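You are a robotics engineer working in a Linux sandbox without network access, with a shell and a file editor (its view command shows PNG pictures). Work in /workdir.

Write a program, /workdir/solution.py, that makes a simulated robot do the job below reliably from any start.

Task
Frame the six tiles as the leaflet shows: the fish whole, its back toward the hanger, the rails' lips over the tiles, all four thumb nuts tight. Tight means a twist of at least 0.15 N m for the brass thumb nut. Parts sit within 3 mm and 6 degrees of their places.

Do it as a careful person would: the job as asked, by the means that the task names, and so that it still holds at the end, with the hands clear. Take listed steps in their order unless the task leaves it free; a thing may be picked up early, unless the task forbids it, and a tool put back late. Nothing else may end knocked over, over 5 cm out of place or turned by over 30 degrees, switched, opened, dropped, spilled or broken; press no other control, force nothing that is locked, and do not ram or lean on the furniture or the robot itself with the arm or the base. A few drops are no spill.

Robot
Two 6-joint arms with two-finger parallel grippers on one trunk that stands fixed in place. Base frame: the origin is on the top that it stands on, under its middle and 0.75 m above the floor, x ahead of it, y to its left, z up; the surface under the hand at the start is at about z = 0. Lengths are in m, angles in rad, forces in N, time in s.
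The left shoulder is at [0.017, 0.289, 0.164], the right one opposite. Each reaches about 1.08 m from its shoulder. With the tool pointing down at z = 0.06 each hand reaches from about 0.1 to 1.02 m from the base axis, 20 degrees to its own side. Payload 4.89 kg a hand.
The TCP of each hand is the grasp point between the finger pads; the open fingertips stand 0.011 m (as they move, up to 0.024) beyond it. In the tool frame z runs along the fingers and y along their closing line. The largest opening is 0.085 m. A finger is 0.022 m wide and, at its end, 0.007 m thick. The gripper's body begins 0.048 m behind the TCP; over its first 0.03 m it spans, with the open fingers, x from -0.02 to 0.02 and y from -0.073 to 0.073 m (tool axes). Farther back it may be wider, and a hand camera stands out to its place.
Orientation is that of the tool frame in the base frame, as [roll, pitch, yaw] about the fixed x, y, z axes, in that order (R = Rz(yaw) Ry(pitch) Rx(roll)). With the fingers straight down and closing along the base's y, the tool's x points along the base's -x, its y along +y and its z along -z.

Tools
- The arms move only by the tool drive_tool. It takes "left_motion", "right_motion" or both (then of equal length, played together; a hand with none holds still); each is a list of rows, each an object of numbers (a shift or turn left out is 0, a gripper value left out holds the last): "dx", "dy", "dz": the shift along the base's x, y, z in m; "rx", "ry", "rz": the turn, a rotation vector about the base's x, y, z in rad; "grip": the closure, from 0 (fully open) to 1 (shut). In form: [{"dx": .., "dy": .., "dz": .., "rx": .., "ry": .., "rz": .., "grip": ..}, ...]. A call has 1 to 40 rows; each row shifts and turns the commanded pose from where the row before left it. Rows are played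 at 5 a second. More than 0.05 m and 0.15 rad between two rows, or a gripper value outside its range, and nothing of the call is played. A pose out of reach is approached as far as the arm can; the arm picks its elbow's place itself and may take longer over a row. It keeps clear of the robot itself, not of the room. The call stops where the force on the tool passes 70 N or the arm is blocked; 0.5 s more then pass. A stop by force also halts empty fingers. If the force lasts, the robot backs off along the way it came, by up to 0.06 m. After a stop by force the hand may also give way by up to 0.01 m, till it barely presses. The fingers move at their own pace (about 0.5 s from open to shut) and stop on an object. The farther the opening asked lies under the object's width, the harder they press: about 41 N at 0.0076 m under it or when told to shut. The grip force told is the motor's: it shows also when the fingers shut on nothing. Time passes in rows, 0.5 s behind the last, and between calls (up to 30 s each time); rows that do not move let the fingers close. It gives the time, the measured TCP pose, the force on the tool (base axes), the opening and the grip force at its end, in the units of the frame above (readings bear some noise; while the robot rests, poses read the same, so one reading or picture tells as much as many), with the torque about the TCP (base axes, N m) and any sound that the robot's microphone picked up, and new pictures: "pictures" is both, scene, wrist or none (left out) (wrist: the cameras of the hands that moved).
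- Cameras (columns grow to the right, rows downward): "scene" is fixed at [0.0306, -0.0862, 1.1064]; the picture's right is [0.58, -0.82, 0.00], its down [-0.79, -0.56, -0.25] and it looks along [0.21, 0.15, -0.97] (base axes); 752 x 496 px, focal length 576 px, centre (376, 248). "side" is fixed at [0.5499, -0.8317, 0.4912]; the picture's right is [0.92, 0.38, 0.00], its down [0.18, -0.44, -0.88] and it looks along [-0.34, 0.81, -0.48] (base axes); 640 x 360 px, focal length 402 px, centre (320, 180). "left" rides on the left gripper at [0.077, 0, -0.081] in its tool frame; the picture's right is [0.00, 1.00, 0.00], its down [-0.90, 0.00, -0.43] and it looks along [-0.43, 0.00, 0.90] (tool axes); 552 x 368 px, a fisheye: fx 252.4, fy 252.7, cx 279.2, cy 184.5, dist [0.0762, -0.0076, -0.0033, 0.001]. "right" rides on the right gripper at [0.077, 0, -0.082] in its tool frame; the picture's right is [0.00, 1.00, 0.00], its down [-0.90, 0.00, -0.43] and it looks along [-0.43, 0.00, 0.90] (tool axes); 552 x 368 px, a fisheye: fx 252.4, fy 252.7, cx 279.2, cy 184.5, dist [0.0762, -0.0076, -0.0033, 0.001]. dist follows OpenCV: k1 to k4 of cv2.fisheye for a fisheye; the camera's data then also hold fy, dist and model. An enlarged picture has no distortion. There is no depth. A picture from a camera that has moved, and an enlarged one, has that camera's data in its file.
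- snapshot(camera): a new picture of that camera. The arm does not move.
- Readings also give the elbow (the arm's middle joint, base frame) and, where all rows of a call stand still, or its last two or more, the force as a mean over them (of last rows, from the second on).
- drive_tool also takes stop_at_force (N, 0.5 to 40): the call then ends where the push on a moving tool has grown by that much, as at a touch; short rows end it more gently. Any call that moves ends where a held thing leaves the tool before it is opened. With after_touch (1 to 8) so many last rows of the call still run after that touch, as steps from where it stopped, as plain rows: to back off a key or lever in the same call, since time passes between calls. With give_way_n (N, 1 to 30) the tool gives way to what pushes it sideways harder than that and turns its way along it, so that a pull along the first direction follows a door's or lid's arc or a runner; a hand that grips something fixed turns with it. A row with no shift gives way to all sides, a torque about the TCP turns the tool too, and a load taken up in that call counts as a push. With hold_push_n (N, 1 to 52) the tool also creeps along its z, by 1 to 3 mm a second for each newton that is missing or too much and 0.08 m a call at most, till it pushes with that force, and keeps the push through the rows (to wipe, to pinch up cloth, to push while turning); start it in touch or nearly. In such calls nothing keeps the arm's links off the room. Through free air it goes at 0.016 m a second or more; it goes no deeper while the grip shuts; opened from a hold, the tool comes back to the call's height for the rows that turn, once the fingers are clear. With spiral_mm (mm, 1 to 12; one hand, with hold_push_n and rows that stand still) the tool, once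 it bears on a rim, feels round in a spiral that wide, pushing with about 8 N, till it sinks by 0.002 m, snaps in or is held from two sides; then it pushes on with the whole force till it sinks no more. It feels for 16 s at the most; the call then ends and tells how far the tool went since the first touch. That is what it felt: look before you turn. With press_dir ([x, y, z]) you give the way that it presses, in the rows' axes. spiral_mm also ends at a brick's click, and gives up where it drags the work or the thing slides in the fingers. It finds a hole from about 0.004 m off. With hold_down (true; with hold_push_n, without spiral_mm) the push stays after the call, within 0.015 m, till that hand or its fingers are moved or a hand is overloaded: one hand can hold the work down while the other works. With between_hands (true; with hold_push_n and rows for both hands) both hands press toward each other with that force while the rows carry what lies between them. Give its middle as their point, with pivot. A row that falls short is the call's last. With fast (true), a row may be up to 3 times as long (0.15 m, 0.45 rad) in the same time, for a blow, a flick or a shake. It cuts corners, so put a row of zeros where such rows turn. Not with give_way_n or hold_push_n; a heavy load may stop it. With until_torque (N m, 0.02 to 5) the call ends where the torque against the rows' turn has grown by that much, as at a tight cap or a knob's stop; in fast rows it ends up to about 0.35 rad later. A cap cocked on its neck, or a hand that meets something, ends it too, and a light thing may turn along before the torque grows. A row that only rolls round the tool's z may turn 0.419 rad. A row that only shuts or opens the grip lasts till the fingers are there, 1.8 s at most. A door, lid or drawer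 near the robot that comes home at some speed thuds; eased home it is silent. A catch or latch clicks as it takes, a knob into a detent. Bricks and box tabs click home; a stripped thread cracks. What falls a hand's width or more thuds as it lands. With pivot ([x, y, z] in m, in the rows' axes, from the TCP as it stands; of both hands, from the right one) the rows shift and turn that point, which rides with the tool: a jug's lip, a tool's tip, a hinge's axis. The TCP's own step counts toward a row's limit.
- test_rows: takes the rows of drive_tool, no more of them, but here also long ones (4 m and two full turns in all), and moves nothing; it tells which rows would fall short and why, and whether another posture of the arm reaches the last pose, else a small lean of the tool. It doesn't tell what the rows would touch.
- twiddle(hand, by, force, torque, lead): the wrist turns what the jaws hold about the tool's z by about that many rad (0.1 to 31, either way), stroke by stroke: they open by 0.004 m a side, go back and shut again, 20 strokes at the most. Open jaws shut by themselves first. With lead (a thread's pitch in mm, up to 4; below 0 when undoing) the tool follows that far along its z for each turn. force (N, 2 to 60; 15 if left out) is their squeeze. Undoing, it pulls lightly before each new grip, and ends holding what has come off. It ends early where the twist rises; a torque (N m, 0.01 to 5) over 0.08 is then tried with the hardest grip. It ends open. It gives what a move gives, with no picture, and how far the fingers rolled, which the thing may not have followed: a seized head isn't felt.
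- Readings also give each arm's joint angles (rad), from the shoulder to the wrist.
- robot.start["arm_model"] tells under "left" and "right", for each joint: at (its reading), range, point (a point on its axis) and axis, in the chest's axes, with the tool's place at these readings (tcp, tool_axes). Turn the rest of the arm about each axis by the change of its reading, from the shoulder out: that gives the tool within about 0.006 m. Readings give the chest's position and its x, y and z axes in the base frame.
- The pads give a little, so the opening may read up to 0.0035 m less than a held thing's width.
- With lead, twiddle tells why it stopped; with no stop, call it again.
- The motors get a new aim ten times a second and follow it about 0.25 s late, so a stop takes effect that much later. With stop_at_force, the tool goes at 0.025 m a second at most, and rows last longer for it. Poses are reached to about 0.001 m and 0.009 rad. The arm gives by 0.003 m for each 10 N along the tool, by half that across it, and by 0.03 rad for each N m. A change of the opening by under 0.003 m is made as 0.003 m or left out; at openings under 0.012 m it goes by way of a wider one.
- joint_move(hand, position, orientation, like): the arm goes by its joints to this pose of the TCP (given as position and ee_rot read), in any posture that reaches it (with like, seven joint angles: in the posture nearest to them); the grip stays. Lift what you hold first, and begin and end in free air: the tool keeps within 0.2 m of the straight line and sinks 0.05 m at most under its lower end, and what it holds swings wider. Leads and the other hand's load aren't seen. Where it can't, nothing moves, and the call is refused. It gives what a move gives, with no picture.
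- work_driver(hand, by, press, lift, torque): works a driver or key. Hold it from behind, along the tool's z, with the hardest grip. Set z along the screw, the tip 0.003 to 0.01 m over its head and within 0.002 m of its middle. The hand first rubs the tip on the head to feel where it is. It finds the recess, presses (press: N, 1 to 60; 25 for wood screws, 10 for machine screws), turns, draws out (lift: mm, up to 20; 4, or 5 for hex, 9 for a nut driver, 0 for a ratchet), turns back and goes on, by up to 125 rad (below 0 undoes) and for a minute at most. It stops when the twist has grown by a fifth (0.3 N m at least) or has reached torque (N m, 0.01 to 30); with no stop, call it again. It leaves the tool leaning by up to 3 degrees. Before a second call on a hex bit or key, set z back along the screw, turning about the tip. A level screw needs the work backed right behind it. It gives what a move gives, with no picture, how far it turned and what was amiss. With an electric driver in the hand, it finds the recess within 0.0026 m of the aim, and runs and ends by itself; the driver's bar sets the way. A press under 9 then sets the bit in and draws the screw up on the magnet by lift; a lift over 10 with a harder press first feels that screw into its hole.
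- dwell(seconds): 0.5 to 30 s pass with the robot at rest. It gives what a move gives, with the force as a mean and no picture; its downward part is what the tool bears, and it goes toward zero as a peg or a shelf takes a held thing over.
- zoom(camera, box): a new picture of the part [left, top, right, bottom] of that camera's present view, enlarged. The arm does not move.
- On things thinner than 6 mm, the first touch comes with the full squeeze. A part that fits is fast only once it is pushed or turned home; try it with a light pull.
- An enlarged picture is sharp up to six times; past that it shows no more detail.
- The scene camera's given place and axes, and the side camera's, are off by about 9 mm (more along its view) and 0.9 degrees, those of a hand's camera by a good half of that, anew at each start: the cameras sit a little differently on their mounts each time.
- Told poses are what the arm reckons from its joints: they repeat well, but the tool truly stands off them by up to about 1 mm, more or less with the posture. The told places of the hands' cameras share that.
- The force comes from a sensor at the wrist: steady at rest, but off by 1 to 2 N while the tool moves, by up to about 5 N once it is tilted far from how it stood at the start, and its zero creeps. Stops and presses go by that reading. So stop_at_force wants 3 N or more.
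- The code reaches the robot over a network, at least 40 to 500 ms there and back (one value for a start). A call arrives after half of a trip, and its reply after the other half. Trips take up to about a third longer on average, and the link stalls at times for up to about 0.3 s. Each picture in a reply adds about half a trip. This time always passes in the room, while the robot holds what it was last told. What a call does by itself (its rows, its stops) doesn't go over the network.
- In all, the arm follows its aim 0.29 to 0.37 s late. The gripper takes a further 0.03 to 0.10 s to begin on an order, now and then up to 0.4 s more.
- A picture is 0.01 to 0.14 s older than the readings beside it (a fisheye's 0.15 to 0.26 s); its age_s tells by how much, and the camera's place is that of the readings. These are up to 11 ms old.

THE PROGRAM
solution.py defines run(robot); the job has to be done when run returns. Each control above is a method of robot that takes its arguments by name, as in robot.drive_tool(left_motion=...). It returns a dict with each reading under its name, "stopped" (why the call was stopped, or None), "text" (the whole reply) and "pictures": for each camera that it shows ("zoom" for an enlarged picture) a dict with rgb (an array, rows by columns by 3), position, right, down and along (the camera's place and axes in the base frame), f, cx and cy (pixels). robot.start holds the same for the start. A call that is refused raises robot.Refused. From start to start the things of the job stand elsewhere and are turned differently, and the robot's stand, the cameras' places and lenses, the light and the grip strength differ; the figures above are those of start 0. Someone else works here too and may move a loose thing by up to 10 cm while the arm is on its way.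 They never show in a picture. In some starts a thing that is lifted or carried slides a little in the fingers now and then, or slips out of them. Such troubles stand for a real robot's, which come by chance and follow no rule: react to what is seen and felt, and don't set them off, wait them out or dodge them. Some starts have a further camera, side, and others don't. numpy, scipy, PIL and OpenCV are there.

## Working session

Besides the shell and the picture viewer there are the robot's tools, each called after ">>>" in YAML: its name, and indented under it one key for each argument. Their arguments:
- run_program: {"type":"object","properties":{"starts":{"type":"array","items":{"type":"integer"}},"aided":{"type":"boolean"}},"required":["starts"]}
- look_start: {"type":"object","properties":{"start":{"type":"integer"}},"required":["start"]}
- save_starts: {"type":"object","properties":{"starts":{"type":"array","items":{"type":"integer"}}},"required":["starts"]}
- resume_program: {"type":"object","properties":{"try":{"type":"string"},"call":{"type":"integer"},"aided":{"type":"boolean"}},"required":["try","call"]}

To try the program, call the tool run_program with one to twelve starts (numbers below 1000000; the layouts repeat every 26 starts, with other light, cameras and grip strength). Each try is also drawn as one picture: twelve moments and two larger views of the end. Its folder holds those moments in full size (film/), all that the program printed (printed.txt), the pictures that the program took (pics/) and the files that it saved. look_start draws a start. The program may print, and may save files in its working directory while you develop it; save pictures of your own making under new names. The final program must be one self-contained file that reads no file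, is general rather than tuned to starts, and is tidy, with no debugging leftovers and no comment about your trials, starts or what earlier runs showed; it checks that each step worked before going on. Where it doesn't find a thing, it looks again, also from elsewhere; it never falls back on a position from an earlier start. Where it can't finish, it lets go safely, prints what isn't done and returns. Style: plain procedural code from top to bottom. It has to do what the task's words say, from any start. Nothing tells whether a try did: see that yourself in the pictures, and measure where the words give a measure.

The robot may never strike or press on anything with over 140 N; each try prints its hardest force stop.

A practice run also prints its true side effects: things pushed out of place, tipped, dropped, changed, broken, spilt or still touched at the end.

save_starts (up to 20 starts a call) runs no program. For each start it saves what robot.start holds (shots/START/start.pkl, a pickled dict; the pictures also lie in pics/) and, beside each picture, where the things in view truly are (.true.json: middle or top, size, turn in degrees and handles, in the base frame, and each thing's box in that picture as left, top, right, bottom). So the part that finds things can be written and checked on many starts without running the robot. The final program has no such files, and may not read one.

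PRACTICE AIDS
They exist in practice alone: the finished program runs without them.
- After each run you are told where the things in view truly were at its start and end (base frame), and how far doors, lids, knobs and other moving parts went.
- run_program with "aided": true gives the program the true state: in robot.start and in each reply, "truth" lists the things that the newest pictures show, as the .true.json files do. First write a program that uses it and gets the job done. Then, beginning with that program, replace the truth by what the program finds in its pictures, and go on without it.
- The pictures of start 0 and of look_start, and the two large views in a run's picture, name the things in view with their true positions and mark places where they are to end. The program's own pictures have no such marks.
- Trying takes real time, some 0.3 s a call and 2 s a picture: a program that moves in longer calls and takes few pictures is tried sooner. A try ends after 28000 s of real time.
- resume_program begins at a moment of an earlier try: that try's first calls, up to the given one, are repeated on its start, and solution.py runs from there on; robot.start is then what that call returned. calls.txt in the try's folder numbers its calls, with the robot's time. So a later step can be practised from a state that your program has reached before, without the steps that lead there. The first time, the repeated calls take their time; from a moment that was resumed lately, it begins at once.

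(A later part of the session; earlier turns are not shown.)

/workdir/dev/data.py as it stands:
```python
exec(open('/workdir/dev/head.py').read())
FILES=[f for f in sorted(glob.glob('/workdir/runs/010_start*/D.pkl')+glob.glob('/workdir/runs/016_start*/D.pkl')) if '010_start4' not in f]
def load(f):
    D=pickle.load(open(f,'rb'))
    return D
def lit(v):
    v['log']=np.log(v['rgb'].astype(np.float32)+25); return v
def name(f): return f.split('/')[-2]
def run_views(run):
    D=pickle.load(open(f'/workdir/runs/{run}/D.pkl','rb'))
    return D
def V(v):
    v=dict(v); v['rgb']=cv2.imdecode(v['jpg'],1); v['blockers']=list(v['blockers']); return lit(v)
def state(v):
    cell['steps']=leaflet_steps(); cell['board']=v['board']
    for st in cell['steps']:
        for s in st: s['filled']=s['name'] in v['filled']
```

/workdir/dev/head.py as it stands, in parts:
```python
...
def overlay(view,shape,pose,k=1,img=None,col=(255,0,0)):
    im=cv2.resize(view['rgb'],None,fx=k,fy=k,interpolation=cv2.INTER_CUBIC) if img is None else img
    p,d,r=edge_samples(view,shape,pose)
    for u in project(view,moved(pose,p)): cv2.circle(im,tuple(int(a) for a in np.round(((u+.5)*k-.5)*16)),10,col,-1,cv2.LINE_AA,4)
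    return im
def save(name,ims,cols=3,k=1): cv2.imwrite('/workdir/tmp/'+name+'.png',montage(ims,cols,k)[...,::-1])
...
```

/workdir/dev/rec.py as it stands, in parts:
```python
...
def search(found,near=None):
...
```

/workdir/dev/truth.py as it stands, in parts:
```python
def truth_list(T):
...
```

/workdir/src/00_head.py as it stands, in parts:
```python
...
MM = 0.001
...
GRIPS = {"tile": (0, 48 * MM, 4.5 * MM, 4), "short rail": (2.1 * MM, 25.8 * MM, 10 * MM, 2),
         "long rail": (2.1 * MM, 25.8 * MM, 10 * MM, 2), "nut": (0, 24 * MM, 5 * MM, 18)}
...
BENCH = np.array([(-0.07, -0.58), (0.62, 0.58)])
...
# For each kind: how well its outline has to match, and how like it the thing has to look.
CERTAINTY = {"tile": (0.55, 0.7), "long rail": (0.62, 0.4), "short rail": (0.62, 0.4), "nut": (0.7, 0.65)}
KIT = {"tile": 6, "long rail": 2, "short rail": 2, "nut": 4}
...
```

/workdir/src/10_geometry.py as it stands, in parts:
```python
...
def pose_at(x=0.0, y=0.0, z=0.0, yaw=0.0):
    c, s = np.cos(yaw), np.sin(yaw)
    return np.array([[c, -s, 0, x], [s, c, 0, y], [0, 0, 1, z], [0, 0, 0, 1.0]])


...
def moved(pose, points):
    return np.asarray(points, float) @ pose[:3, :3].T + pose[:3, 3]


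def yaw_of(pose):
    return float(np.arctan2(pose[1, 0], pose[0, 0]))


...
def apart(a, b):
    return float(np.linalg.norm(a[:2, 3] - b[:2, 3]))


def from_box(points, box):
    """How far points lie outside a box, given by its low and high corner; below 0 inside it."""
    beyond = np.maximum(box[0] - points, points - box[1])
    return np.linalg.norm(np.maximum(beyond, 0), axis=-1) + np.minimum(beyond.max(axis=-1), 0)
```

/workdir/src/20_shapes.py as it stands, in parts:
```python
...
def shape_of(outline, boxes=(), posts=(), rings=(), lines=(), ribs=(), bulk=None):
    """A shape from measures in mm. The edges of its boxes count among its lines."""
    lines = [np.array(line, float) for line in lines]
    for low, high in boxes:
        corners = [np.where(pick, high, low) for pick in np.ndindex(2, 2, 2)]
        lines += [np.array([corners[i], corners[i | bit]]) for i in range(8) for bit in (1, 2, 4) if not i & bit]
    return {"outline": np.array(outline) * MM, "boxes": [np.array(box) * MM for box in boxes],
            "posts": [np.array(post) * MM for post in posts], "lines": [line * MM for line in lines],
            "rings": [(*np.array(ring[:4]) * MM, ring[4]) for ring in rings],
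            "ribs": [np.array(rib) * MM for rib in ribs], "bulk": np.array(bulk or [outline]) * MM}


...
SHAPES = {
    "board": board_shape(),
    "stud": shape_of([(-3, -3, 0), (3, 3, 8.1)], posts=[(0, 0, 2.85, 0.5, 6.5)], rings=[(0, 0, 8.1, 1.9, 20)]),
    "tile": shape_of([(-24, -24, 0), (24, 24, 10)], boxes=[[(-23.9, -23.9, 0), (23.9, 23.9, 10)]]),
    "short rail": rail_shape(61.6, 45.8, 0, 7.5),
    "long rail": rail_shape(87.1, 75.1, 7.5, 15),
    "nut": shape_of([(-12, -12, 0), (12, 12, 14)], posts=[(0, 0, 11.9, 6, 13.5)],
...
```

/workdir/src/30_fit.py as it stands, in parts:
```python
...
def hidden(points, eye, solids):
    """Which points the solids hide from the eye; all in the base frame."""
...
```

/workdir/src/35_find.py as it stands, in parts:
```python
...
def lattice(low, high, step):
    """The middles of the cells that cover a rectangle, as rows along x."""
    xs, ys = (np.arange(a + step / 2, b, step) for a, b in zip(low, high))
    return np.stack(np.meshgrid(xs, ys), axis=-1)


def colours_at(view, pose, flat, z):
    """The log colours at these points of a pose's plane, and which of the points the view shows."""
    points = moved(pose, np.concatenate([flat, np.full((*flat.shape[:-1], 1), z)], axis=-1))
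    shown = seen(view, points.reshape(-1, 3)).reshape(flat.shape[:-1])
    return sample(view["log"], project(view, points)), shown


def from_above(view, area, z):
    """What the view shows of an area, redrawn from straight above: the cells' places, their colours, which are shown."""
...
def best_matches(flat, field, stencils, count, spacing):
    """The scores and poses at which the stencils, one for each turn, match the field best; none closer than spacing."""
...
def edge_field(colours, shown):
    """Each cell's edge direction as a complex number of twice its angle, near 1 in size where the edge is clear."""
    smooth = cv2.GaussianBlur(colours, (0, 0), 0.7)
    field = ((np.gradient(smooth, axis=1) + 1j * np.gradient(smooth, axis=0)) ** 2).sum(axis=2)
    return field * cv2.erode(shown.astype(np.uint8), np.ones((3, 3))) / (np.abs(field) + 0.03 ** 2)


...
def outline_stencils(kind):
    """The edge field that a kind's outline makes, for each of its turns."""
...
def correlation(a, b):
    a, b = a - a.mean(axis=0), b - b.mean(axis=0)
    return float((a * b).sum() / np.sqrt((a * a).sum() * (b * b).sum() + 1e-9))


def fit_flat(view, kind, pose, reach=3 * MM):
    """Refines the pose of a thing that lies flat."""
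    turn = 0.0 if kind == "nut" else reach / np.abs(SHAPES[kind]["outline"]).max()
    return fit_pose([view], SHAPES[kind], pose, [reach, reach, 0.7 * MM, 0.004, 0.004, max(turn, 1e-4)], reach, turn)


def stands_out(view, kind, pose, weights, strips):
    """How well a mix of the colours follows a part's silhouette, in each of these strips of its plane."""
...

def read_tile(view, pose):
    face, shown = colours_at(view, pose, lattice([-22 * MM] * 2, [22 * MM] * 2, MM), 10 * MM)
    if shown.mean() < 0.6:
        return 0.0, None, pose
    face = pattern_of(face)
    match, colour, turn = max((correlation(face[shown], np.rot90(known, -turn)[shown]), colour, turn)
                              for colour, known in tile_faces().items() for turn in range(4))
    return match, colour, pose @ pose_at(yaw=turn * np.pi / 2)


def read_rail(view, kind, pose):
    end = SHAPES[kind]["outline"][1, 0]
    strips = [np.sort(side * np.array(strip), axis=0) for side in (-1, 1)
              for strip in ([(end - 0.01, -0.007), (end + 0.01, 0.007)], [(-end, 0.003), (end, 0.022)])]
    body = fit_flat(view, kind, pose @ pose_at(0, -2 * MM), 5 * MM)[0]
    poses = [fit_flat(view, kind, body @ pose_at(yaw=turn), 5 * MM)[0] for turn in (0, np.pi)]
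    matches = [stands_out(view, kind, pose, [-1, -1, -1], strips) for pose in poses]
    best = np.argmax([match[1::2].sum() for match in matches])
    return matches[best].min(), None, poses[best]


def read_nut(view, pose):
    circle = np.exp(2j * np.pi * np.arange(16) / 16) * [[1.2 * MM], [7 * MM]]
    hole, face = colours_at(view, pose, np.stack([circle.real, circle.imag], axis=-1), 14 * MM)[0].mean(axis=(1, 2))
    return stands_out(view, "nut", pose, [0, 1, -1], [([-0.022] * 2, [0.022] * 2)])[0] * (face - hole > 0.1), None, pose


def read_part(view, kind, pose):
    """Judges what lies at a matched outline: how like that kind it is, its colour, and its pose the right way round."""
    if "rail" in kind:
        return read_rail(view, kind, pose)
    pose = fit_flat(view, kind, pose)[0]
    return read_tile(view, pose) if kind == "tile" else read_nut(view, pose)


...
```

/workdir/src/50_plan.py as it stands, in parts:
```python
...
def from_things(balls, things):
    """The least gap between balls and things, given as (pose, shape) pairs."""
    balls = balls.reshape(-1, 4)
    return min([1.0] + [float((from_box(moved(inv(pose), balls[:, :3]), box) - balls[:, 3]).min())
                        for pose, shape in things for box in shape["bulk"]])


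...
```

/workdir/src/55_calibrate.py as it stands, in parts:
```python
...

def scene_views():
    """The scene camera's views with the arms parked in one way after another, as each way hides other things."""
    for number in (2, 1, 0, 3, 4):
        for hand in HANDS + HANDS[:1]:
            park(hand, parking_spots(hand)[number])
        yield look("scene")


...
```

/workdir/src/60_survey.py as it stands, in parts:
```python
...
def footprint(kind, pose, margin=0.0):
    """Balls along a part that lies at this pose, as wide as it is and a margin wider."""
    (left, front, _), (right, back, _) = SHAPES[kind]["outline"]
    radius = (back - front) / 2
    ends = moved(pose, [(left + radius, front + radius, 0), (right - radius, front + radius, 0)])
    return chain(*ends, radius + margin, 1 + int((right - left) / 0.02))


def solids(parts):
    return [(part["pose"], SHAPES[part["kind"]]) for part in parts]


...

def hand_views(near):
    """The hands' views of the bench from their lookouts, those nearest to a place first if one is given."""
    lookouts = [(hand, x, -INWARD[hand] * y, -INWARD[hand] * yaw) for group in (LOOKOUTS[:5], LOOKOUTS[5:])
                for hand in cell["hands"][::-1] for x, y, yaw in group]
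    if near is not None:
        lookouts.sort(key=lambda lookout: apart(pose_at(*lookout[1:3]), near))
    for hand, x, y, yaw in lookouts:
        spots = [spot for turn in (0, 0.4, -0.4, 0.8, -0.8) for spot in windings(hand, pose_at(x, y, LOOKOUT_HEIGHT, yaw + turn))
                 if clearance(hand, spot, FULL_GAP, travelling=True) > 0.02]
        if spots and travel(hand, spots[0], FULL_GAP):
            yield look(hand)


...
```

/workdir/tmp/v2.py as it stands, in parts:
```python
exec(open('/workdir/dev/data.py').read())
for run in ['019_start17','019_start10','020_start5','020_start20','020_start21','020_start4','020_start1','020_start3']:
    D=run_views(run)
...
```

```bash
cd /workdir; cat > tmp/v3.py <<'E'
exec(open('/workdir/dev/data.py').read())
def read_rail2(view, kind, pose):
    end = SHAPES[kind]["outline"][1, 0]
    strips = [np.sort(np.array([(side*(end - 0.028), -0.019), (side*(end + 0.012), 0.023)]), axis=0) for side in (-1, 1)]
    middle = fit_flat(view, kind, pose @ pose_at(0, -2 * MM), 5 * MM)[0] @ pose_at(0, 2.1*MM)
    fits = [fit_flat(view, kind, middle @ pose_at(yaw=turn) @ pose_at(0,-2.1*MM), 3 * MM) for turn in (0, np.pi)]
    matches = [stands_out2(view, kind, pose, [-1, -1, -1], strips) for pose,_ in fits]
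    return fits,matches
def stands_out2(view, kind, pose, weights, strips):
    eye, matches = view["pose"][:3, 3], []
    top=SHAPES[kind]['outline'][1,2]
    for low, high in strips:
        flat = lattice(low, high, MM)
        colours, shown = colours_at(view, pose, flat, top-2*MM)
        points = moved(pose, np.c_[flat[shown], np.full(shown.sum(), top-2*MM)])
        points += (points - eye) * top / (eye[2] - points[:, 2:])
        covered = hidden(points, eye, [(pose, SHAPES[kind])])
        matches.append(correlation(colours[shown] @ weights, 1.0 * covered) if shown.mean() > 0.5 else 0.0)
    return np.array(matches)
rows=[]
for run in ['019_start17','019_start10','020_start5','020_start20','020_start21','020_start4','020_start1','020_start3']:
    D=run_views(run)
    for i,v in enumerate(D):
        if v['by'][0] not in('confirm','hand_views') or not v.get('truth'): continue
        T=[t for t in truth_list(v['truth']) if 'rail' in t['kind'] and from_things(footprint(t['kind'],t['pose'],-.006),[(v['board'],SHAPES['board'])])>0]
        v=V(v); plan=from_above(v,BENCH,.012)
        if plan is None: continue
        F=edge_field(*plan[1:])
        for kind in ('long rail','short rail'):
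            for sc,p in best_matches(plan[0],F,outline_stencils(kind),4,.02):
                if sc<.62 or from_things(footprint(kind,p,-.006),[(v['board'],SHAPES['board'])])<0: continue
                t=[t for t in T if t['kind']==kind and apart(t['pose'],p)<.012]
                fits,m=read_rail2(v,kind,p)
                if t:
                    k=0 if abs(yaw_of(inv(t[0]['pose'])@fits[0][0]))<1.5 else 1
                    print(run,i,v['by'][0],kind,'%.2f'%sc,'right',m[k].round(2),'%.2f'%fits[k][1],'wrong',m[1-k].round(2),'%.2f'%fits[1-k][1],'margin %.2f'%(m[k].sum()-m[1-k].sum()),'range %.2f'%np.linalg.norm(p[:3,3]-v['pose'][:3,3]))
                else: print(run,i,v['by'][0],kind,'%.2f'%sc,'FALSE',max(m,key=sum).round(2))
E
OMP_NUM_THREADS=1 python3 tmp/v3.py > tmp/o.txt; grep -c right tmp/o.txt; grep right tmp/o.txt | sort -t'n' -k1,1 | awk '{for(i=1;i<=NF;i++) if($i=="margin") print $(i+1), $0}' | sort -n | head -14; echo;  grep right tmp/o.txt | grep confirm | head -12; grep -c FALSE tmp/o.txt; python3 - <<'E'
import re
L=open('/workdir/tmp/o.txt').read().split('\n')
f=lambda l:min(map(float,re.search(r'\[([^\]]*)\]',l).group(1).split()))
print(sorted(f(l) for l in L if 'right' in l)[:20]); print(sorted(f(l) for l in L if 'FALSE' in l)[-20:])
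E
```

```text
284
-0.21 019_start10 159 hand_views short rail 0.77 right [0.67 0.89] 0.38 wrong [0.89 0.87] 0.60 margin -0.21 range 0.30
-0.18 019_start10 75 hand_views short rail 0.78 right [0.86 0.68] 0.38 wrong [0.88 0.85] 0.60 margin -0.18 range 0.30
-0.17 019_start10 138 hand_views short rail 0.78 right [0.88 0.7 ] 0.46 wrong [0.88 0.86] 0.60 margin -0.17 range 0.30
-0.17 019_start10 96 hand_views short rail 0.77 right [0.89 0.68] 0.45 wrong [0.87 0.87] 0.61 margin -0.17 range 0.30
-0.14 019_start10 54 hand_views short rail 0.77 right [0.9  0.73] 0.41 wrong [0.89 0.88] 0.62 margin -0.14 range 0.30
-0.14 020_start5 140 confirm long rail 0.76 right [0.6  0.89] 0.33 wrong [0.85 0.79] 0.63 margin -0.14 range 0.19
-0.14 020_start5 156 confirm long rail 0.81 right [0.6  0.89] 0.29 wrong [0.84 0.78] 0.63 margin -0.14 range 0.19
-0.13 020_start5 117 confirm long rail 0.77 right [0.68 0.9 ] 0.34 wrong [0.85 0.85] 0.61 margin -0.13 range 0.19
-0.13 020_start5 171 confirm long rail 0.77 right [0.63 0.88] 0.33 wrong [0.84 0.81] 0.64 margin -0.13 range 0.19
-0.12 019_start10 117 hand_views short rail 0.77 right [0.88 0.75] 0.36 wrong [0.89 0.86] 0.62 margin -0.12 range 0.30
-0.12 019_start10 160 hand_views short rail 0.78 right [0.81 0.73] 0.34 wrong [0.84 0.82] 0.39 margin -0.12 range 0.34
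-0.12 020_start5 138 confirm long rail 0.76 right [0.63 0.89] 0.34 wrong [0.85 0.79] 0.64 margin -0.12 range 0.19
-0.11 020_start5 119 confirm long rail 0.85 right [0.62 0.88] 0.34 wrong [0.84 0.77] 0.61 margin -0.11 range 0.19
-0.10 019_start10 118 hand_views short rail 0.77 right [0.8  0.76] 0.35 wrong [0.84 0.81] 0.40 margin -0.10 range 0.33

019_start17 64 confirm short rail 0.81 right [0.86 0.8 ] 0.56 wrong [0.8  0.83] 0.64 margin 0.04 range 0.18
019_start17 70 confirm short rail 0.83 right [0.87 0.93] 0.77 wrong [0.76 0.76] 0.44 margin 0.29 range 0.18
019_start17 76 confirm long rail 0.74 right [0.76 0.81] 0.53 wrong [0.79 0.85] 0.74 margin -0.07 range 0.18
019_start17 82 confirm long rail 0.74 right [0.84 0.76] 0.89 wrong [0.7  0.63] 0.51 margin 0.27 range 0.18
019_start17 86 confirm long rail 0.75 right [0.81 0.77] 0.85 wrong [0.67 0.61] 0.48 margin 0.30 range 0.18
019_start17 90 confirm long rail 0.74 right [0.8  0.77] 0.86 wrong [0.68 0.61] 0.48 margin 0.30 range 0.18
019_start17 94 confirm long rail 0.75 right [0.82 0.77] 0.87 wrong [0.69 0.61] 0.49 margin 0.29 range 0.18
020_start5 100 confirm short rail 0.82 right [0.93 0.85] 0.64 wrong [0.72 0.67] 0.44 margin 0.39 range 0.18
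020_start5 108 confirm short rail 0.77 right [0.87 0.91] 0.73 wrong [0.89 0.85] 0.70 margin 0.04 range 0.19
020_start5 117 confirm long rail 0.77 right [0.68 0.9 ] 0.34 wrong [0.85 0.85] 0.61 margin -0.13 range 0.19
020_start5 119 confirm long rail 0.85 right [0.62 0.88] 0.34 wrong [0.84 0.77] 0.61 margin -0.11 range 0.19
020_start5 123 confirm long rail 0.76 right [0.87 0.9 ] 0.59 wrong [0.85 0.8 ] 0.61 margin 0.12 range 0.19
669
[0.0, 0.0, 0.0, 0.0, 0.0, 0.0, 0.0, 0.0, 0.0, 0.0, 0.0, 0.0, 0.46, 0.53, 0.54, 0.55, 0.56, 0.56, 0.56, 0.58]
[0.59, 0.59, 0.6, 0.6, 0.61, 0.61, 0.62, 0.62, 0.63, 0.64, 0.64, 0.65, 0.67, 0.67, 0.68, 0.68, 0.68, 0.71, 0.71, 0.73]
```

```bash
cd /workdir; cat > tmp/v4.py <<'E'
exec(open('/workdir/tmp/v3.py').read().split('rows=[]')[0])
D=run_views('020_start5'); v=V(D[117]); kind='long rail'
t=[t for t in truth_list(v['truth']) if t['kind']==kind and np.linalg.norm(t['pose'][:2,3]-v['hand'][:2,3])<.03][0]
plan=from_above(v,BENCH,.012); sc,p=best_matches(plan[0],edge_field(*plan[1:]),outline_stencils(kind),1,.02)[0]
fits,m=read_rail2(v,kind,p)
fits.append(fit_flat(v,kind,t['pose'],3*MM)); fits.append((t['pose'],0))
ims=[]
for q,s in fits:
    d=inv(t['pose'])@q; print(d[:3,3].round(4),np.degrees(yaw_of(d)),s)
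    ims.append(overlay(v,SHAPES[kind],q,2)[130:1080,420:680])
save('a',ims,4)
E
OMP_NUM_THREADS=1 python3 tmp/v4.py
```

```text
[0.0009 0.0004 0.0002] 179.92565959576515 0.6111022378340271
[ 0.0009 -0.0006  0.0002] 0.9646389600859925 0.339546973981461
[0.0009 0.0005 0.0003] -0.06303403017152114 0.6175135328718219
[0. 0. 0.] 0.0 0
```

View /workdir/tmp/a.png

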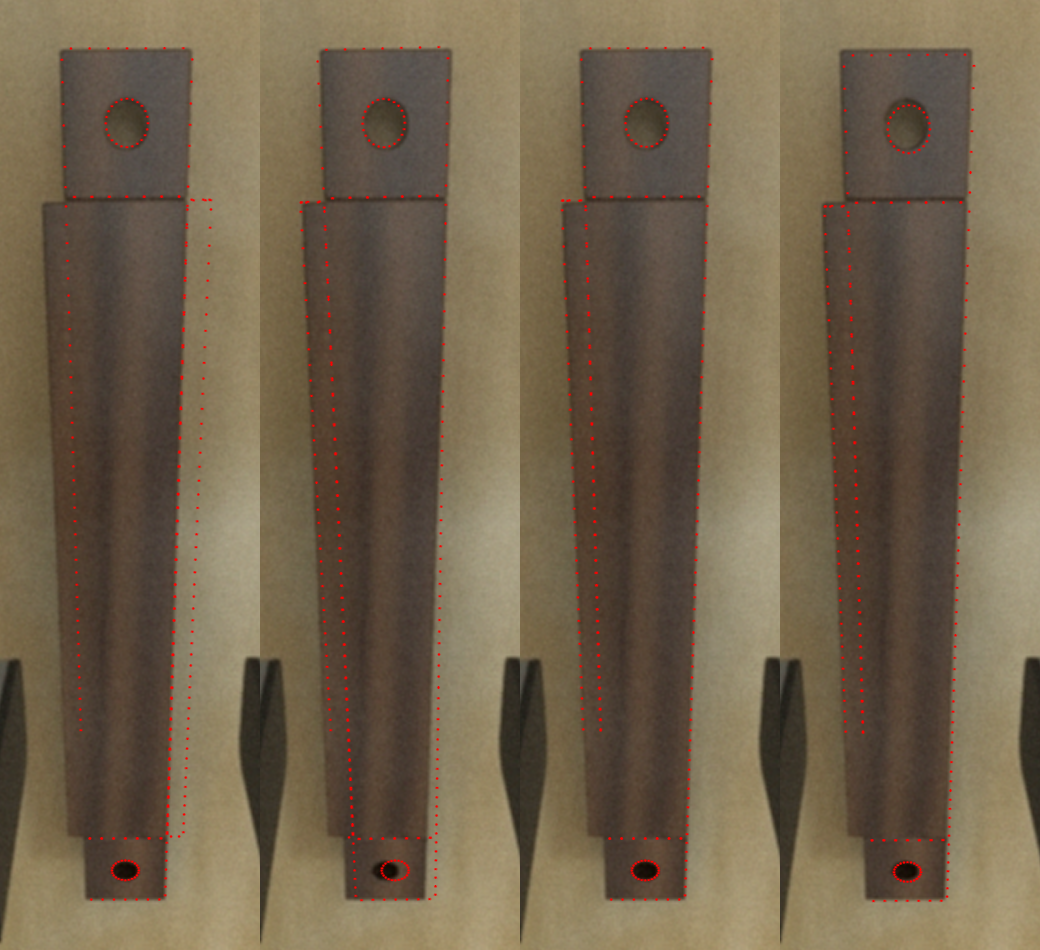

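```bash
cd /workdir; python3 - <<'E'
import re
p='src/20_shapes.py'; t=open(p).read()
t=t.replace('''    """A shape from measures in mm. The edges of its boxes count among its lines."""
    lines = [np.array(line, float) for line in lines]
    for low, high in boxes:
        corners = [np.where(pick, high, low) for pick in np.ndindex(2, 2, 2)]
        lines += [np.array([corners[i], corners[i | bit]]) for i in range(8) for bit in (1, 2, 4) if not i & bit]
''','''    """A shape from measures in mm. The edges of its boxes count among its lines, but for the seams between them."""
    lines = [np.array(line, float) for line in lines]
    for low, high in boxes:
        corners = [np.where(pick, high, low) for pick in np.ndindex(2, 2, 2)]
        edges = [np.array([corners[i], corners[i | bit]]) for i in range(8) for bit in (1, 2, 4) if not i & bit]
        lines += [edge for edge in edges if sum(from_box(edge.mean(axis=0), box) < 0.01 for box in boxes) == 1]
''')
open(p,'w').write(t)
p='tmp/v3.py'; t=open(p).read()
t=t.replace("middle = fit_flat(view, kind, pose @ pose_at(0, -2 * MM), 5 * MM)[0] @ pose_at(0, 2.1*MM)","middle=pose").replace("pose_at(0,-2.1*MM), 3 * MM)","pose_at(0,-2.1*MM), 7 * MM)").replace("'range %.2f'","'dshare %.2f'%(fits[k][1]-fits[1-k][1]),'range %.2f'")
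t=t.replace("max(m,key=sum).round(2))","max(m,key=sum).round(2),'share %.2f'%max(f[1] for f in fits))")
open(p,'w').write(t)
E
cat > tmp/rep.sh <<'E'
for k in margin dshare; do grep right tmp/o.txt | awk -v k=$k '{for(i=1;i<=NF;i++) if($i==k) print $(i+1), $0}' | sort -n | head -8; echo; done;  grep right tmp/o.txt | grep confirm | cut -d' ' -f4- | head -30
E
time OMP_NUM_THREADS=1 python3 tmp/v3.py > tmp/o.txt; bash tmp/rep.sh
```

```text
-0.31 019_start10 87 hand_views long rail 0.85 right [0.65 0.58] 0.63 wrong [0.74 0.8 ] 0.44 margin -0.31 dshare 0.19 range 0.46
-0.29 019_start10 108 hand_views long rail 0.86 right [0.63 0.61] 0.62 wrong [0.73 0.79] 0.44 margin -0.29 dshare 0.18 range 0.46
-0.25 019_start10 45 hand_views long rail 0.86 right [0.66 0.63] 0.59 wrong [0.74 0.79] 0.39 margin -0.25 dshare 0.21 range 0.46
-0.24 019_start10 150 hand_views long rail 0.86 right [0.65 0.61] 0.61 wrong [0.7 0.8] 0.43 margin -0.24 dshare 0.18 range 0.46
-0.23 019_start10 129 hand_views long rail 0.85 right [0.65 0.59] 0.64 wrong [0.73 0.74] 0.41 margin -0.23 dshare 0.23 range 0.46
-0.19 019_start10 66 hand_views long rail 0.86 right [0.64 0.62] 0.60 wrong [0.67 0.78] 0.45 margin -0.19 dshare 0.15 range 0.46
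-0.19 019_start10 90 hand_views long rail 0.86 right [0.74 0.62] 0.67 wrong [0.77 0.77] 0.34 margin -0.19 dshare 0.33 range 0.43
-0.16 019_start10 153 hand_views long rail 0.86 right [0.73 0.68] 0.64 wrong [0.79 0.78] 0.43 margin -0.16 dshare 0.21 range 0.43

-0.09 020_start3 77 hand_views short rail 0.68 right [0.89 0.66] 0.41 wrong [0.69 0.86] 0.49 margin 0.01 dshare -0.09 range 0.42
-0.03 019_start10 118 hand_views short rail 0.77 right [0.8  0.76] 0.46 wrong [0.85 0.81] 0.48 margin -0.10 dshare -0.03 range 0.33
-0.00 019_start10 107 hand_views long rail 0.84 right [0.82 0.79] 0.83 wrong [0.72 0.74] 0.83 margin 0.15 dshare -0.00 range 0.50
0.00 019_start10 97 hand_views short rail 0.78 right [0.8  0.75] 0.48 wrong [0.82 0.84] 0.48 margin -0.11 dshare 0.00 range 0.34
0.01 019_start10 139 hand_views short rail 0.77 right [0.8  0.75] 0.45 wrong [0.85 0.83] 0.44 margin -0.13 dshare 0.01 range 0.34
0.03 019_start10 133 hand_views short rail 0.65 right [0.89 0.9 ] 0.58 wrong [0.87 0.87] 0.55 margin 0.05 dshare 0.03 range 0.39
0.03 019_start10 55 hand_views short rail 0.77 right [0.83 0.85] 0.54 wrong [0.84 0.82] 0.51 margin 0.02 dshare 0.03 range 0.34
0.04 019_start10 153 hand_views short rail 0.90 right [0.9  0.89] 0.62 wrong [0.87 0.9 ] 0.58 margin 0.01 dshare 0.04 range 0.36

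short rail 0.81 right [0.85 0.84] 0.88 wrong [0.72 0.72] 0.55 margin 0.24 dshare 0.34 range 0.18
short rail 0.83 right [0.87 0.93] 0.80 wrong [0.75 0.76] 0.49 margin 0.30 dshare 0.31 range 0.18
long rail 0.74 right [0.86 0.82] 0.92 wrong [0.76 0.73] 0.60 margin 0.19 dshare 0.33 range 0.18
long rail 0.74 right [0.85 0.76] 0.91 wrong [0.68 0.83] 0.64 margin 0.11 dshare 0.28 range 0.18
long rail 0.75 right [0.84 0.78] 0.94 wrong [0.67 0.61] 0.48 margin 0.34 dshare 0.46 range 0.18
long rail 0.74 right [0.82 0.78] 0.91 wrong [0.7  0.79] 0.62 margin 0.11 dshare 0.30 range 0.18
long rail 0.75 right [0.84 0.78] 0.95 wrong [0.68 0.81] 0.61 margin 0.12 dshare 0.34 range 0.18
short rail 0.82 right [0.93 0.85] 0.68 wrong [0.72 0.68] 0.49 margin 0.39 dshare 0.19 range 0.18
short rail 0.77 right [0.87 0.91] 0.78 wrong [0.74 0.76] 0.46 margin 0.27 dshare 0.32 range 0.19
long rail 0.77 right [0.89 0.9 ] 0.81 wrong [0.8  0.74] 0.52 margin 0.24 dshare 0.29 range 0.19
long rail 0.85 right [0.86 0.89] 0.78 wrong [0.78 0.6 ] 0.53 margin 0.36 dshare 0.24 range 0.19
long rail 0.76 right [0.87 0.89] 0.80 wrong [0.79 0.67] 0.58 margin 0.31 dshare 0.21 range 0.19
long rail 0.76 right [0.87 0.89] 0.77 wrong [0.79 0.65] 0.47 margin 0.32 dshare 0.30 range 0.19
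long rail 0.76 right [0.86 0.89] 0.77 wrong [0.79 0.64] 0.46 margin 0.32 dshare 0.31 range 0.19
long rail 0.77 right [0.87 0.89] 0.81 wrong [0.79 0.67] 0.53 margin 0.31 dshare 0.28 range 0.19
long rail 0.81 right [0.86 0.89] 0.79 wrong [0.79 0.66] 0.49 margin 0.31 dshare 0.30 range 0.19
long rail 0.77 right [0.88 0.88] 0.79 wrong [0.78 0.71] 0.49 margin 0.27 dshare 0.30 range 0.19
short rail 0.72 right [0.65 0.85] 0.81 wrong [0.68 0.64] 0.44 margin 0.18 dshare 0.38 range 0.17
short rail 0.71 right [0.58 0.82] 0.35 wrong [0.64 0.59] 0.31 margin 0.17 dshare 0.04 range 0.18
short rail 0.77 right [0.8  0.89] 0.77 wrong [0.71 0.66] 0.48 margin 0.32 dshare 0.28 range 0.18
short rail 0.66 right [0.73 0.84] 0.73 wrong [0.85 0.  ] 0.46 margin 0.71 dshare 0.27 range 0.19
short rail 0.81 right [0.91 0.88] 0.92 wrong [0.74 0.8 ] 0.56 margin 0.25 dshare 0.35 range 0.17
short rail 0.79 right [0.78 0.87] 0.68 wrong [0.75 0.69] 0.43 margin 0.22 dshare 0.25 range 0.18
long rail 0.77 right [0.8  0.81] 0.77 wrong [0.59 0.63] 0.46 margin 0.40 dshare 0.31 range 0.18
long rail 0.82 right [0.78 0.78] 0.86 wrong [0.55 0.59] 0.47 margin 0.42 dshare 0.38 range 0.18
long rail 0.74 right [0.81 0.8 ] 0.90 wrong [0.56 0.64] 0.44 margin 0.40 dshare 0.45 range 0.18
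long rail 0.74 right [0.81 0.8 ] 0.78 wrong [0.59 0.67] 0.37 margin 0.36 dshare 0.41 range 0.18
long rail 0.70 right [0.87 0.74] 0.90 wrong [0.61 0.77] 0.51 margin 0.22 dshare 0.39 range 0.18
real	2m14.677s
user	2m10.268s
sys	0m4.018s
```

```bash
cd /workdir; python3 - <<'E'
import re
p='src/35_find.py'; t=open(p).read()
a=t.index('def stands_out'); b=t.index('def read_tile')
t=t[:a]+'''def stands_out(view, kind, pose, weights, strip):
    """How well a mix of the colours follows a part's silhouette in a strip of its plane."""
    eye, z = view["pose"][:3, 3], SHAPES[kind]["outline"][1, 2] - 2 * MM
    flat = lattice(*np.sort(strip, axis=0), MM)
    colours, shown = colours_at(view, pose, flat, z)
    points = moved(pose, np.c_[flat[shown], np.full(shown.sum(), z)])
    covered = hidden(points + 0.2 * (points - eye), eye, [(pose, SHAPES[kind])])
    return correlation(colours[shown] @ weights, 1.0 * covered) if shown.mean() > 0.5 else 0.0


'''+t[b:]
a=t.index('def read_rail'); b=t.index('def read_part')
t=t[:a]+'''def read_rail(view, kind, pose):
    ways = [pose @ pose_at(yaw=turn) @ pose_at(0, -GRIPS[kind][0]) for turn in (0, np.pi)]
    pose, share = max((fit_flat(view, kind, way, 7 * MM) for way in ways), key=lambda fit: fit[1])
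    end = SHAPES[kind]["outline"][1, 0]
    ends = [[(side * (end - 0.028), -0.019), (side * (end + 0.012), 0.023)] for side in (-1, 1)]
    return share * min(stands_out(view, kind, pose, [-1, -1, -1], strip) for strip in ends), None, pose


def read_nut(view, pose):
    circle = np.exp(2j * np.pi * np.arange(16) / 16) * [[1.2 * MM], [7 * MM]]
    hole, face = colours_at(view, pose, np.stack([circle.real, circle.imag], axis=-1), 14 * MM)[0].mean(axis=(1, 2))
    return stands_out(view, "nut", pose, [0, 1, -1], [[-0.022] * 2, [0.022] * 2]) * (face - hole > 0.1), None, pose


'''+t[b:]
open(p,'w').write(t)
E
cat > tmp/v5.py <<'E'
exec(open('/workdir/dev/data.py').read())
R={}
for run in sys.argv[1:]:
    D=run_views(run); seen_=set()
    for i,v in enumerate(D):
        if v['by'][0] not in('confirm','hand_views','scene_views') or not v.get('truth') or v['board'] is None: continue
        key=tuple(np.round(v['pose'][:3,3],2))
        if key in seen_ and v['by'][0]!='confirm': continue
        seen_.add(key)
        T=[t for t in truth_list(v['truth']) if t['kind'] in GRIPS]
        v=V(v); plan=from_above(v,BENCH,.012)
        if plan is None: continue
        F=edge_field(*plan[1:])
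        for kind in ('long rail','short rail','nut'):
            for sc,p in best_matches(plan[0],F,outline_stencils(kind),5,.02):
                if sc<CERTAINTY[kind][0] or from_things(footprint(kind,p,-.006),[(v['board'],SHAPES['board'])])<0: continue
                t=[t for t in T if t['kind']==kind and apart(t['pose'],p)<.015]
                if not t and from_things(footprint(kind,p,-.006),solids([u for u in T if u['kind']=='long rail' or u['kind']==kind]))<0: continue
                l,_,q=read_part(v,kind,p)
                R.setdefault((kind,bool(t),v['by'][0] if t else ''),[]).append((round(float(l),2),run[4:],i))
for k in sorted(R): print(k,len(R[k]),sorted(R[k])[:7] if k[1] else sorted(R[k])[-7:])
E
(OMP_NUM_THREADS=1 python3 tmp/v5.py 019_start17 019_start10 020_start5 020_start20 > tmp/o1.txt &  OMP_NUM_THREADS=1 python3 tmp/v5.py 020_start21 020_start4 020_start1 020_start3 > tmp/o2.txt; wait); cat tmp/o1.txt tmp/o2.txt
```

```text
('long rail', False, '') 13 [(-0.07, 'start10', 66), (-0.05, 'start10', 48), (-0.02, 'start17', 23), (0.0, 'start17', 21), (0.08, 'start10', 44), (0.09, 'start5', 22), (0.26, 'start10', 149)]
('long rail', True, 'confirm') 19 [(0.19, 'start20', 89), (0.62, 'start20', 88), (0.62, 'start20', 93), (0.67, 'start20', 89), (0.67, 'start20', 94), (0.67, 'start5', 119), (0.67, 'start5', 138)]
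('long rail', True, 'hand_views') 38 [(0.0, 'start10', 49), (0.37, 'start10', 45), (0.37, 'start10', 66), (0.38, 'start20', 100), (0.4, 'start10', 48), (0.4, 'start17', 21), (0.44, 'start10', 21)]
('long rail', True, 'scene_views') 2 [(0.61, 'start10', 56), (0.73, 'start10', 56)]
('nut', False, '') 9 [(-0.63, 'start20', 70), (-0.62, 'start17', 22), (-0.56, 'start10', 47), (-0.5, 'start10', 66), (0.0, 'start10', 56), (-0.0, 'start20', 23), (-0.0, 'start20', 103)]
('nut', True, 'confirm') 15 [(0.91, 'start17', 94), (0.92, 'start17', 82), (0.92, 'start17', 86), (0.92, 'start17', 90), (0.96, 'start17', 108), (0.96, 'start17', 131), (0.96, 'start17', 138)]
('nut', True, 'hand_views') 96 [(-0.29, 'start17', 21), (-0.01, 'start10', 19), (0.05, 'start10', 43), (0.63, 'start5', 22), (0.65, 'start20', 21), (0.81, 'start10', 23), (0.84, 'start10', 22)]
('nut', True, 'scene_views') 3 [(0.84, 'start10', 56), (0.88, 'start10', 56), (0.89, 'start10', 56)]
('short rail', False, '') 1 [(-0.04, 'start20', 102)]
('short rail', True, 'confirm') 10 [(0.2, 'start20', 67), (0.53, 'start20', 66), (0.53, 'start20', 69), (0.53, 'start20', 78), (0.58, 'start5', 100), (0.61, 'start20', 68), (0.68, 'start5', 108)]
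('short rail', True, 'hand_views') 42 [(0.0, 'start10', 20), (0.0, 'start17', 20), (0.0, 'start20', 23), (0.0, 'start20', 23), (0.36, 'start17', 23), (0.45, 'start10', 55), (0.49, 'start10', 76)]
('short rail', True, 'scene_views') 2 [(0.67, 'start10', 56), (0.72, 'start10', 56)]
('long rail', False, '') 17 [(0.0, 'start4', 22), (0.07, 'start21', 25), (0.07, 'start21', 25), (0.09, 'start1', 22), (0.11, 'start21', 22), (0.21, 'start3', 71), (0.36, 'start3', 79)]
('long rail', True, 'hand_views') 37 [(0.0, 'start1', 21), (0.0, 'start1', 21), (0.0, 'start1', 22), (0.0, 'start4', 23), (0.0, 'start4', 24), (0.21, 'start21', 33), (0.22, 'start3', 80)]
('nut', False, '') 6 [(-0.67, 'start4', 22), (-0.59, 'start21', 37), (-0.58, 'start1', 19), (-0.12, 'start3', 26), (-0.0, 'start3', 23), (-0.0, 'start4', 47)]
('nut', True, 'hand_views') 61 [(-0.59, 'start1', 22), (-0.2, 'start4', 20), (-0.18, 'start3', 19), (0.0, 'start3', 77), (0.52, 'start4', 19), (0.59, 'start3', 23), (0.85, 'start1', 25)]
('short rail', False, '') 10 [(-0.05, 'start4', 47), (-0.04, 'start21', 25), (-0.03, 'start21', 19), (-0.03, 'start3', 20), (-0.03, 'start4', 47), (0.08, 'start4', 21), (0.14, 'start1', 25)]
('short rail', True, 'hand_views') 30 [(0.0, 'start3', 21), (0.0, 'start4', 21), (0.34, 'start3', 77), (0.48, 'start1', 21), (0.48, 'start21', 21), (0.52, 'start1', 21), (0.56, 'start3', 24)]
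```

```bash
cd /workdir; sed -i 's/"long rail": (0.62, 0.4), "short rail": (0.62, 0.4)/"long rail": (0.62, 0.35), "short rail": (0.62, 0.35)/' src/00_head.py; grep -v " board \| load " runs/020_start20/log.txt | tail -48 | cut -c1-170; grep -v " board \| load " runs/020_start1/log.txt | tail -12 | cut -c1-170;  grep -v " board \| load " runs/020_start4/log.txt | tail -8 | cut -c1-170; grep -n "grew" runs/020_start4/calls.txt | tail -5 | cut -c1-400; tail -12 runs/020_start4/calls.txt | cut -c1-300
```

```text
 356 plan short rail at the tail left [0.107, -0.278, 0.033, -3.673, -0.0] [0.305, -0.115, 0.047, -3.143, -0.0] 1 0
 358 confirm short rail None [0.5, 0.1, 0.0, 0.0, 0.0, 0.0]
 362 grasp left short rail [-0.0, 0.001, 0.014, -0.003, 0.002] 0.036 0
 364 plan short rail at the tail left [0.107, -0.278, 0.033, -3.672, -0.0] [0.305, -0.115, 0.047, -3.143, -0.0] 1 0
 366 plan short rail at the tail left [0.107, -0.278, 0.033, -0.531, -0.0] [0.305, -0.115, 0.047, -0.001, -0.0] 1 0
 367 plan short rail at the head left [0.107, -0.278, 0.033, -3.672, -0.0] [0.305, 0.055, 0.047, -0.001, -0.0] 1 0
 368 plan short rail at the tail left [0.338, -0.252, 0.033, -1.746, -0.0] [0.305, -0.115, 0.047, -3.143, -0.0] 1 0
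 370 plan short rail at the head right [0.338, -0.252, 0.033, -1.746, -0.0] [0.305, 0.055, 0.047, -0.001, -0.0] 1 0
 389 confirm short rail None [-0.6, -0.3, 0.0, 0.0, 0.0, -0.1]
 393 grasp right short rail [0.001, -0.0, -0.0, -0.001, 0.001] 0 19.4
 396 plan short rail at the head right [0.338, -0.253, 0.033, -1.748, -0.0] [0.305, 0.055, 0.047, -0.001, -0.0] 1 0
 398 confirm fallback short rail 0.00385
 398 plan short rail at the tail left [0.107, -0.278, 0.033, -0.531, -0.0] [0.305, -0.115, 0.047, -0.001, -0.0] 1 0
 412 confirm short rail None [-7.7, 0.4, 0.0, 0.0, 0.0, 0.1]
 417 grasp left short rail [0.0, 0.0, -0.0, 0.001, 0.002] 0.026 25.4
 430 down 1.33 [0.0, 0.4, 0.7]
 433 slot short rail at the tail [-0.4, -0.6, 0.3, 0.1, 0.8, -0.1] 0.81
 441 plan short rail at the head right [0.274, -0.222, 0.033, -1.798, -0.0] [0.306, 0.055, 0.047, -0.001, -0.0] 1 0
 450 confirm short rail None [-0.5, -2.4, 0.0, 0.0, 0.0, 1.9]
 457 grasp right short rail [-0.0, -0.001, -0.0, -0.002, 0.002] 0.026 25.4
 471 on studs [0.3, 0.057, 23.128, -2.458, -2.0]
 480 down 1.33 [-0.6, -1.1, 0.5]
 483 slot short rail at the head [-0.8, -0.7, 0.6, 0.2, -0.2, 0.0] 0.655
 483 plan long rail at the belly right [0.434, -0.179, 0.033, -1.57, -0.0] [0.245, -0.029, 0.047, -1.572, -0.0] 1 0
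 488 confirm fallback long rail 0.639
 488 confirm long rail None [0.6, 3.2, 0.0, 0.0, 0.0, 0.0]
 493 grasp right long rail [0.001, -0.0, 0.003, 0.003, 0.0] 0.036 0.1
 495 plan long rail at the belly right [0.438, -0.18, 0.033, -1.569, -0.0] [0.245, -0.029, 0.047, -1.572, -0.0] 1 0
 497 confirm fallback long rail 0.604
 497 confirm long rail None [0.1, 0.3, 0.0, 0.0, 0.0, 0.1]
 503 grasp right long rail [0.0, -0.0, 0.001, 0.002, 0.002] 0.026 24.1
 515 plan long rail at the belly right [0.437, -0.179, 0.033, -1.566, -0.0] [0.245, -0.029, 0.047, -1.572, -0.0] 1 0
 517 confirm fallback long rail 0.612
 517 confirm long rail None [-0.1, 4.7, 0.0, 0.0, 0.0, 0.0]
 523 grasp right long rail [-0.0, -0.0, 0.0, -0.0, 0.002] 0.026 24.3
 535 plan long rail at the belly right [0.437, -0.179, 0.033, -1.566, -0.0] [0.245, -0.029, 0.047, -1.572, -0.0] 1 0
 538 confirm fallback long rail 0.636
 538 confirm long rail None [-0.3, 4.5, 0.0, 0.0, 0.0, -0.0]
 544 grasp right long rail [-0.0, 0.0, -0.0, -0.002, 0.002] 0.026 25
 545 STOP stopped in row 2 (right hand): the held thing left the tool; the commanded pose is now the measured one
 545 DROPPED long rail [0.44, -0.178, 0.085, -1.568, 0.002]
 545 plan long rail at the belly right [0.446, 0.189, 0.033, -1.64, -0.0] [0.245, -0.029, 0.047, -1.572, -0.0] 1 0
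 549 confirm fallback long rail 0.695
 549 confirm long rail None [0.1, -0.6, 0.0, 0.0, 0.0, -0.0]
 553 grasp right long rail [0.0, 0.0, -0.001, -0.006, -0.003] 0.026 25.3
 566 down 0.25 [-1.9, -2.2, 8.2]
 571 slot long rail at the belly [0.6, 0.2, -0.3, 0.8, -0.3, 0.0] 0.75
 592 GIVE UP
 323 plan yellow tile right [0.263, 0.33, 0.026, -0.065, -0.0] [0.316, 0.007, 0.04, 1.569, -0.0] 1 0
 326 confirm tile yellow [-0.1, -0.1, 0.0, 0.0, 0.0, 0.1]
 330 grasp right tile [-0.001, -0.0, 0.003, -0.004, 0.0] 0.0581 0.6
 333 plan yellow tile right [0.263, 0.33, 0.026, -0.064, -0.0] [0.316, 0.007, 0.04, 1.569, -0.0] 1 0
 335 confirm tile yellow [-0.0, 0.0, 0.0, 0.0, 0.0, -0.1]
 344 grasp right tile [-0.001, -0.0, 0.003, -0.002, 0.0] 0.0581 0.5
 346 plan yellow tile right [0.263, 0.33, 0.026, -0.066, -0.0] [0.316, 0.007, 0.04, 1.569, -0.0] 1 0
 349 confirm tile yellow [-0.0, -0.0, 0.0, 0.0, 0.0, -0.0]
 356 grasp right tile [0.001, 0.0, 0.003, -0.001, -0.0] 0.0581 0.5
 358 plan yellow tile right [0.263, 0.33, 0.026, -0.066, -0.0] [0.316, 0.007, 0.04, 1.569, -0.0] 1 0
 361 confirm tile yellow [0.2, 0.3, 0.0, 0.0, 0.0, 0.1]
 366 grasp right tile [-0.0, 0.0, 0.003, -0.002, -0.0] 0.0581 0.3
 380 confirm tile green [0.0, -0.8, 0.0, 0.0, 0.0, 0.0]
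 383 grasp right tile [-0.0, 0.0, 0.012, -0.003, -0.002] 0.0581 0.1
 385 plan green tile right [0.25, 0.434, 0.026, 2.34, -0.0] [0.23, 0.081, 0.04, -0.001, -0.0] 1 0
 388 confirm tile green [-0.3, 0.0, 0.0, 0.0, 0.0, -0.3]
 390 grasp right tile [-0.001, 0.0, 0.011, 0.002, -0.002] 0.0581 0
 393 plan green tile right [0.249, 0.434, 0.026, 2.335, -0.0] [0.23, 0.081, 0.04, -0.001, -0.0] 1 0
 395 confirm tile green [0.0, 0.7, 0.0, 0.0, 0.0, 0.3]
 398 grasp right tile [-0.0, -0.001, 0.011, -0.003, -0.002] 0.0581 0
254 388.9 s drive_tool
255 390.3 s drive_tool
256 391.4 s drive_tool
257 392.6 s drive_tool
258 393.7 s drive_tool
259 394.9 s dwell
260 395.0 s zoom
261 396.2 s drive_tool
262 397.7 s drive_tool
263 398.7 s drive_tool
264 400.0 s drive_tool
265 407.6 s drive_tool
```

```bash
cd /workdir; cat > solution.py <<'E'
def run(robot):
    print(robot.start['right_position'], robot.start['right_ft_force'])
    for k in range(3):
        r=robot.drive_tool(right_motion=[{'dz':-0.004}]*2 if k else [{'dz':-0.004}]*5, stop_at_force=5)
        print(r['stopped'], r['right_position'], r['right_ft_force'], r['right_moment'], r['left_ft_force'], r['right_joint angles'])
    print(r['text'])
    r=robot.snapshot(camera='scene'); r=robot.snapshot(camera='right')
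E
```

```text
(no output)
```

>>> resume_program:
  try: "020_start4"
  call: 261

```text
start 4: the program ran to its end; ended at 400 s after 5 calls; force stops 0; side effects: none; picture: runs/021_start4/film.png
truly, at the start (base frame, m): picture backboard middle [0.266, 0.02, 0.019], turned -90.0 degrees; blue picture tile middle [0.019, 0.213, 0.005], turned 136.0 degrees; pink picture tile middle [0.089, 0.054, 0.005], turned -165.0 degrees; yellow picture tile middle [0.329, 0.255, 0.005], turned 156.0 degrees; green picture tile middle [0.249, 0.434, 0.005], turned 44.0 degrees; purple picture tile middle [0.19, 0.269, 0.005], turned 58.0 degrees; orange picture tile middle [0.464, 0.299, 0.005], turned -150.0 degrees; short frame rail middle [-0.015, -0.192, 0.008], turned -64.0 degrees; long frame rail middle [0.291, 0.161, 0.008], turned 177.0 degrees; short frame rail middle [0.119, -0.129, 0.008], turned 0.0 degrees; long frame rail middle [0.413, -0.045, 0.008], turned 108.0 degrees; brass thumb nut middle [0.133, -0.03, 0.007], turned 109.0 degrees; brass thumb nut middle [0.196, -0.384, 0.007], turned -162.0 degrees; brass thumb nut middle [0.27, -0.352, 0.007], turned -158.0 degrees; brass thumb nut middle [0.311, -0.245, 0.007], turned 63.0 degrees; unfired bud vase middle [0.53, -0.46, 0.038], turned -90.0 degrees
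truly, at the end (base frame, m): picture backboard middle [0.266, 0.02, 0.019], turned -90.0 degrees; blue picture tile middle [0.281, 0.072, 0.019], turned -90.0 degrees; pink picture tile middle [0.281, 0.019, 0.019], turned -90.0 degrees; yellow picture tile middle [0.28, -0.032, 0.019], turned -90.0 degrees; green picture tile middle [0.249, 0.434, 0.005], turned 44.0 degrees; purple picture tile middle [0.23, 0.02, 0.019], turned -90.0 degrees; orange picture tile middle [0.464, 0.299, 0.005], turned -150.0 degrees; short frame rail middle [-0.015, -0.192, 0.008], turned -64.0 degrees; long frame rail middle [0.291, 0.161, 0.008], turned 177.0 degrees; short frame rail middle [0.119, -0.129, 0.008], turned 0.0 degrees; long frame rail middle [0.413, -0.045, 0.008], turned 108.0 degrees; brass thumb nut middle [0.133, -0.03, 0.007], turned 109.0 degrees; brass thumb nut middle [0.196, -0.384, 0.007], turned -162.0 degrees; brass thumb nut middle [0.27, -0.352, 0.007], turned -158.0 degrees; brass thumb nut middle [0.311, -0.245, 0.007], turned 63.0 degrees; steel spindle middle [0.183, 0.689, 0.041], turned 90.0 degrees
[0.2483, 0.4341, 0.0454] [0.8, -0.5, 0.4]
None [0.249, 0.4338, 0.0367] [-0.2, -0.1, -0.1] [0.01, -0.04, 0.02] [0.2, 0.2, 0.0] [1.199, 1.105, 0.0, 0.66, 1.763, 1.569, -1.138]
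None [0.2489, 0.4338, 0.0367] [-0.4, -0.3, -0.2] [0.05, -0.06, 0.02] [0.0, 0.3, 0.0] [1.199, 1.105, 0.0, 0.66, 1.763, 1.569, -1.138]
None [0.2489, 0.4338, 0.0367] [-0.3, 0.0, -0.2] [0.0, -0.06, 0.01] [0.1, 0.0, 0.0] [1.199, 1.105, 0.0, 0.66, 1.763, 1.569, -1.138]
clock: 399.8
left_position: [0.388, 0.455, 0.3295]
left_ee_rot: [-3.14, 0.002, -2.619]
left_ft_force: [0.1, 0.0, 0.0]
left_moment: [0.01, 0.0, 0.0]
left_finger_gap: 0.0851
left_finger_force: 0.0
left_joint angles: [-0.527, -0.464, 0.0, 1.965, 1.503, 1.569, -0.005]
left_elbow: [-0.101, 0.3181, 0.5439]
right_position: [0.2489, 0.4338, 0.0367]
right_ee_rot: [3.138, 0.002, -0.805]
right_ft_force: [-0.3, 0.0, -0.2]
right_moment: [0.0, -0.06, 0.01]
right_finger_gap: 0.0581
right_finger_force: 0.1
right_joint angles: [1.199, 1.105, 0.0, 0.66, 1.763, 1.569, -1.138]
right_elbow: [0.1921, -0.0639, 0.3548]
right hand out of reach, approached as far as the arm can: row 1 (row 1: the arm would meet the other arm; short by 0.004 m and 0.0 rad)
right joints allow a turn about the tool's z of: [1.047, -1.92]
chest position: [-0.0, -0.0, 0.1638]
chest axes: [[1.0, 0.0, 0.0], [0.0, 1.0, 0.0], [0.0, 0.0, 1.0]]
```

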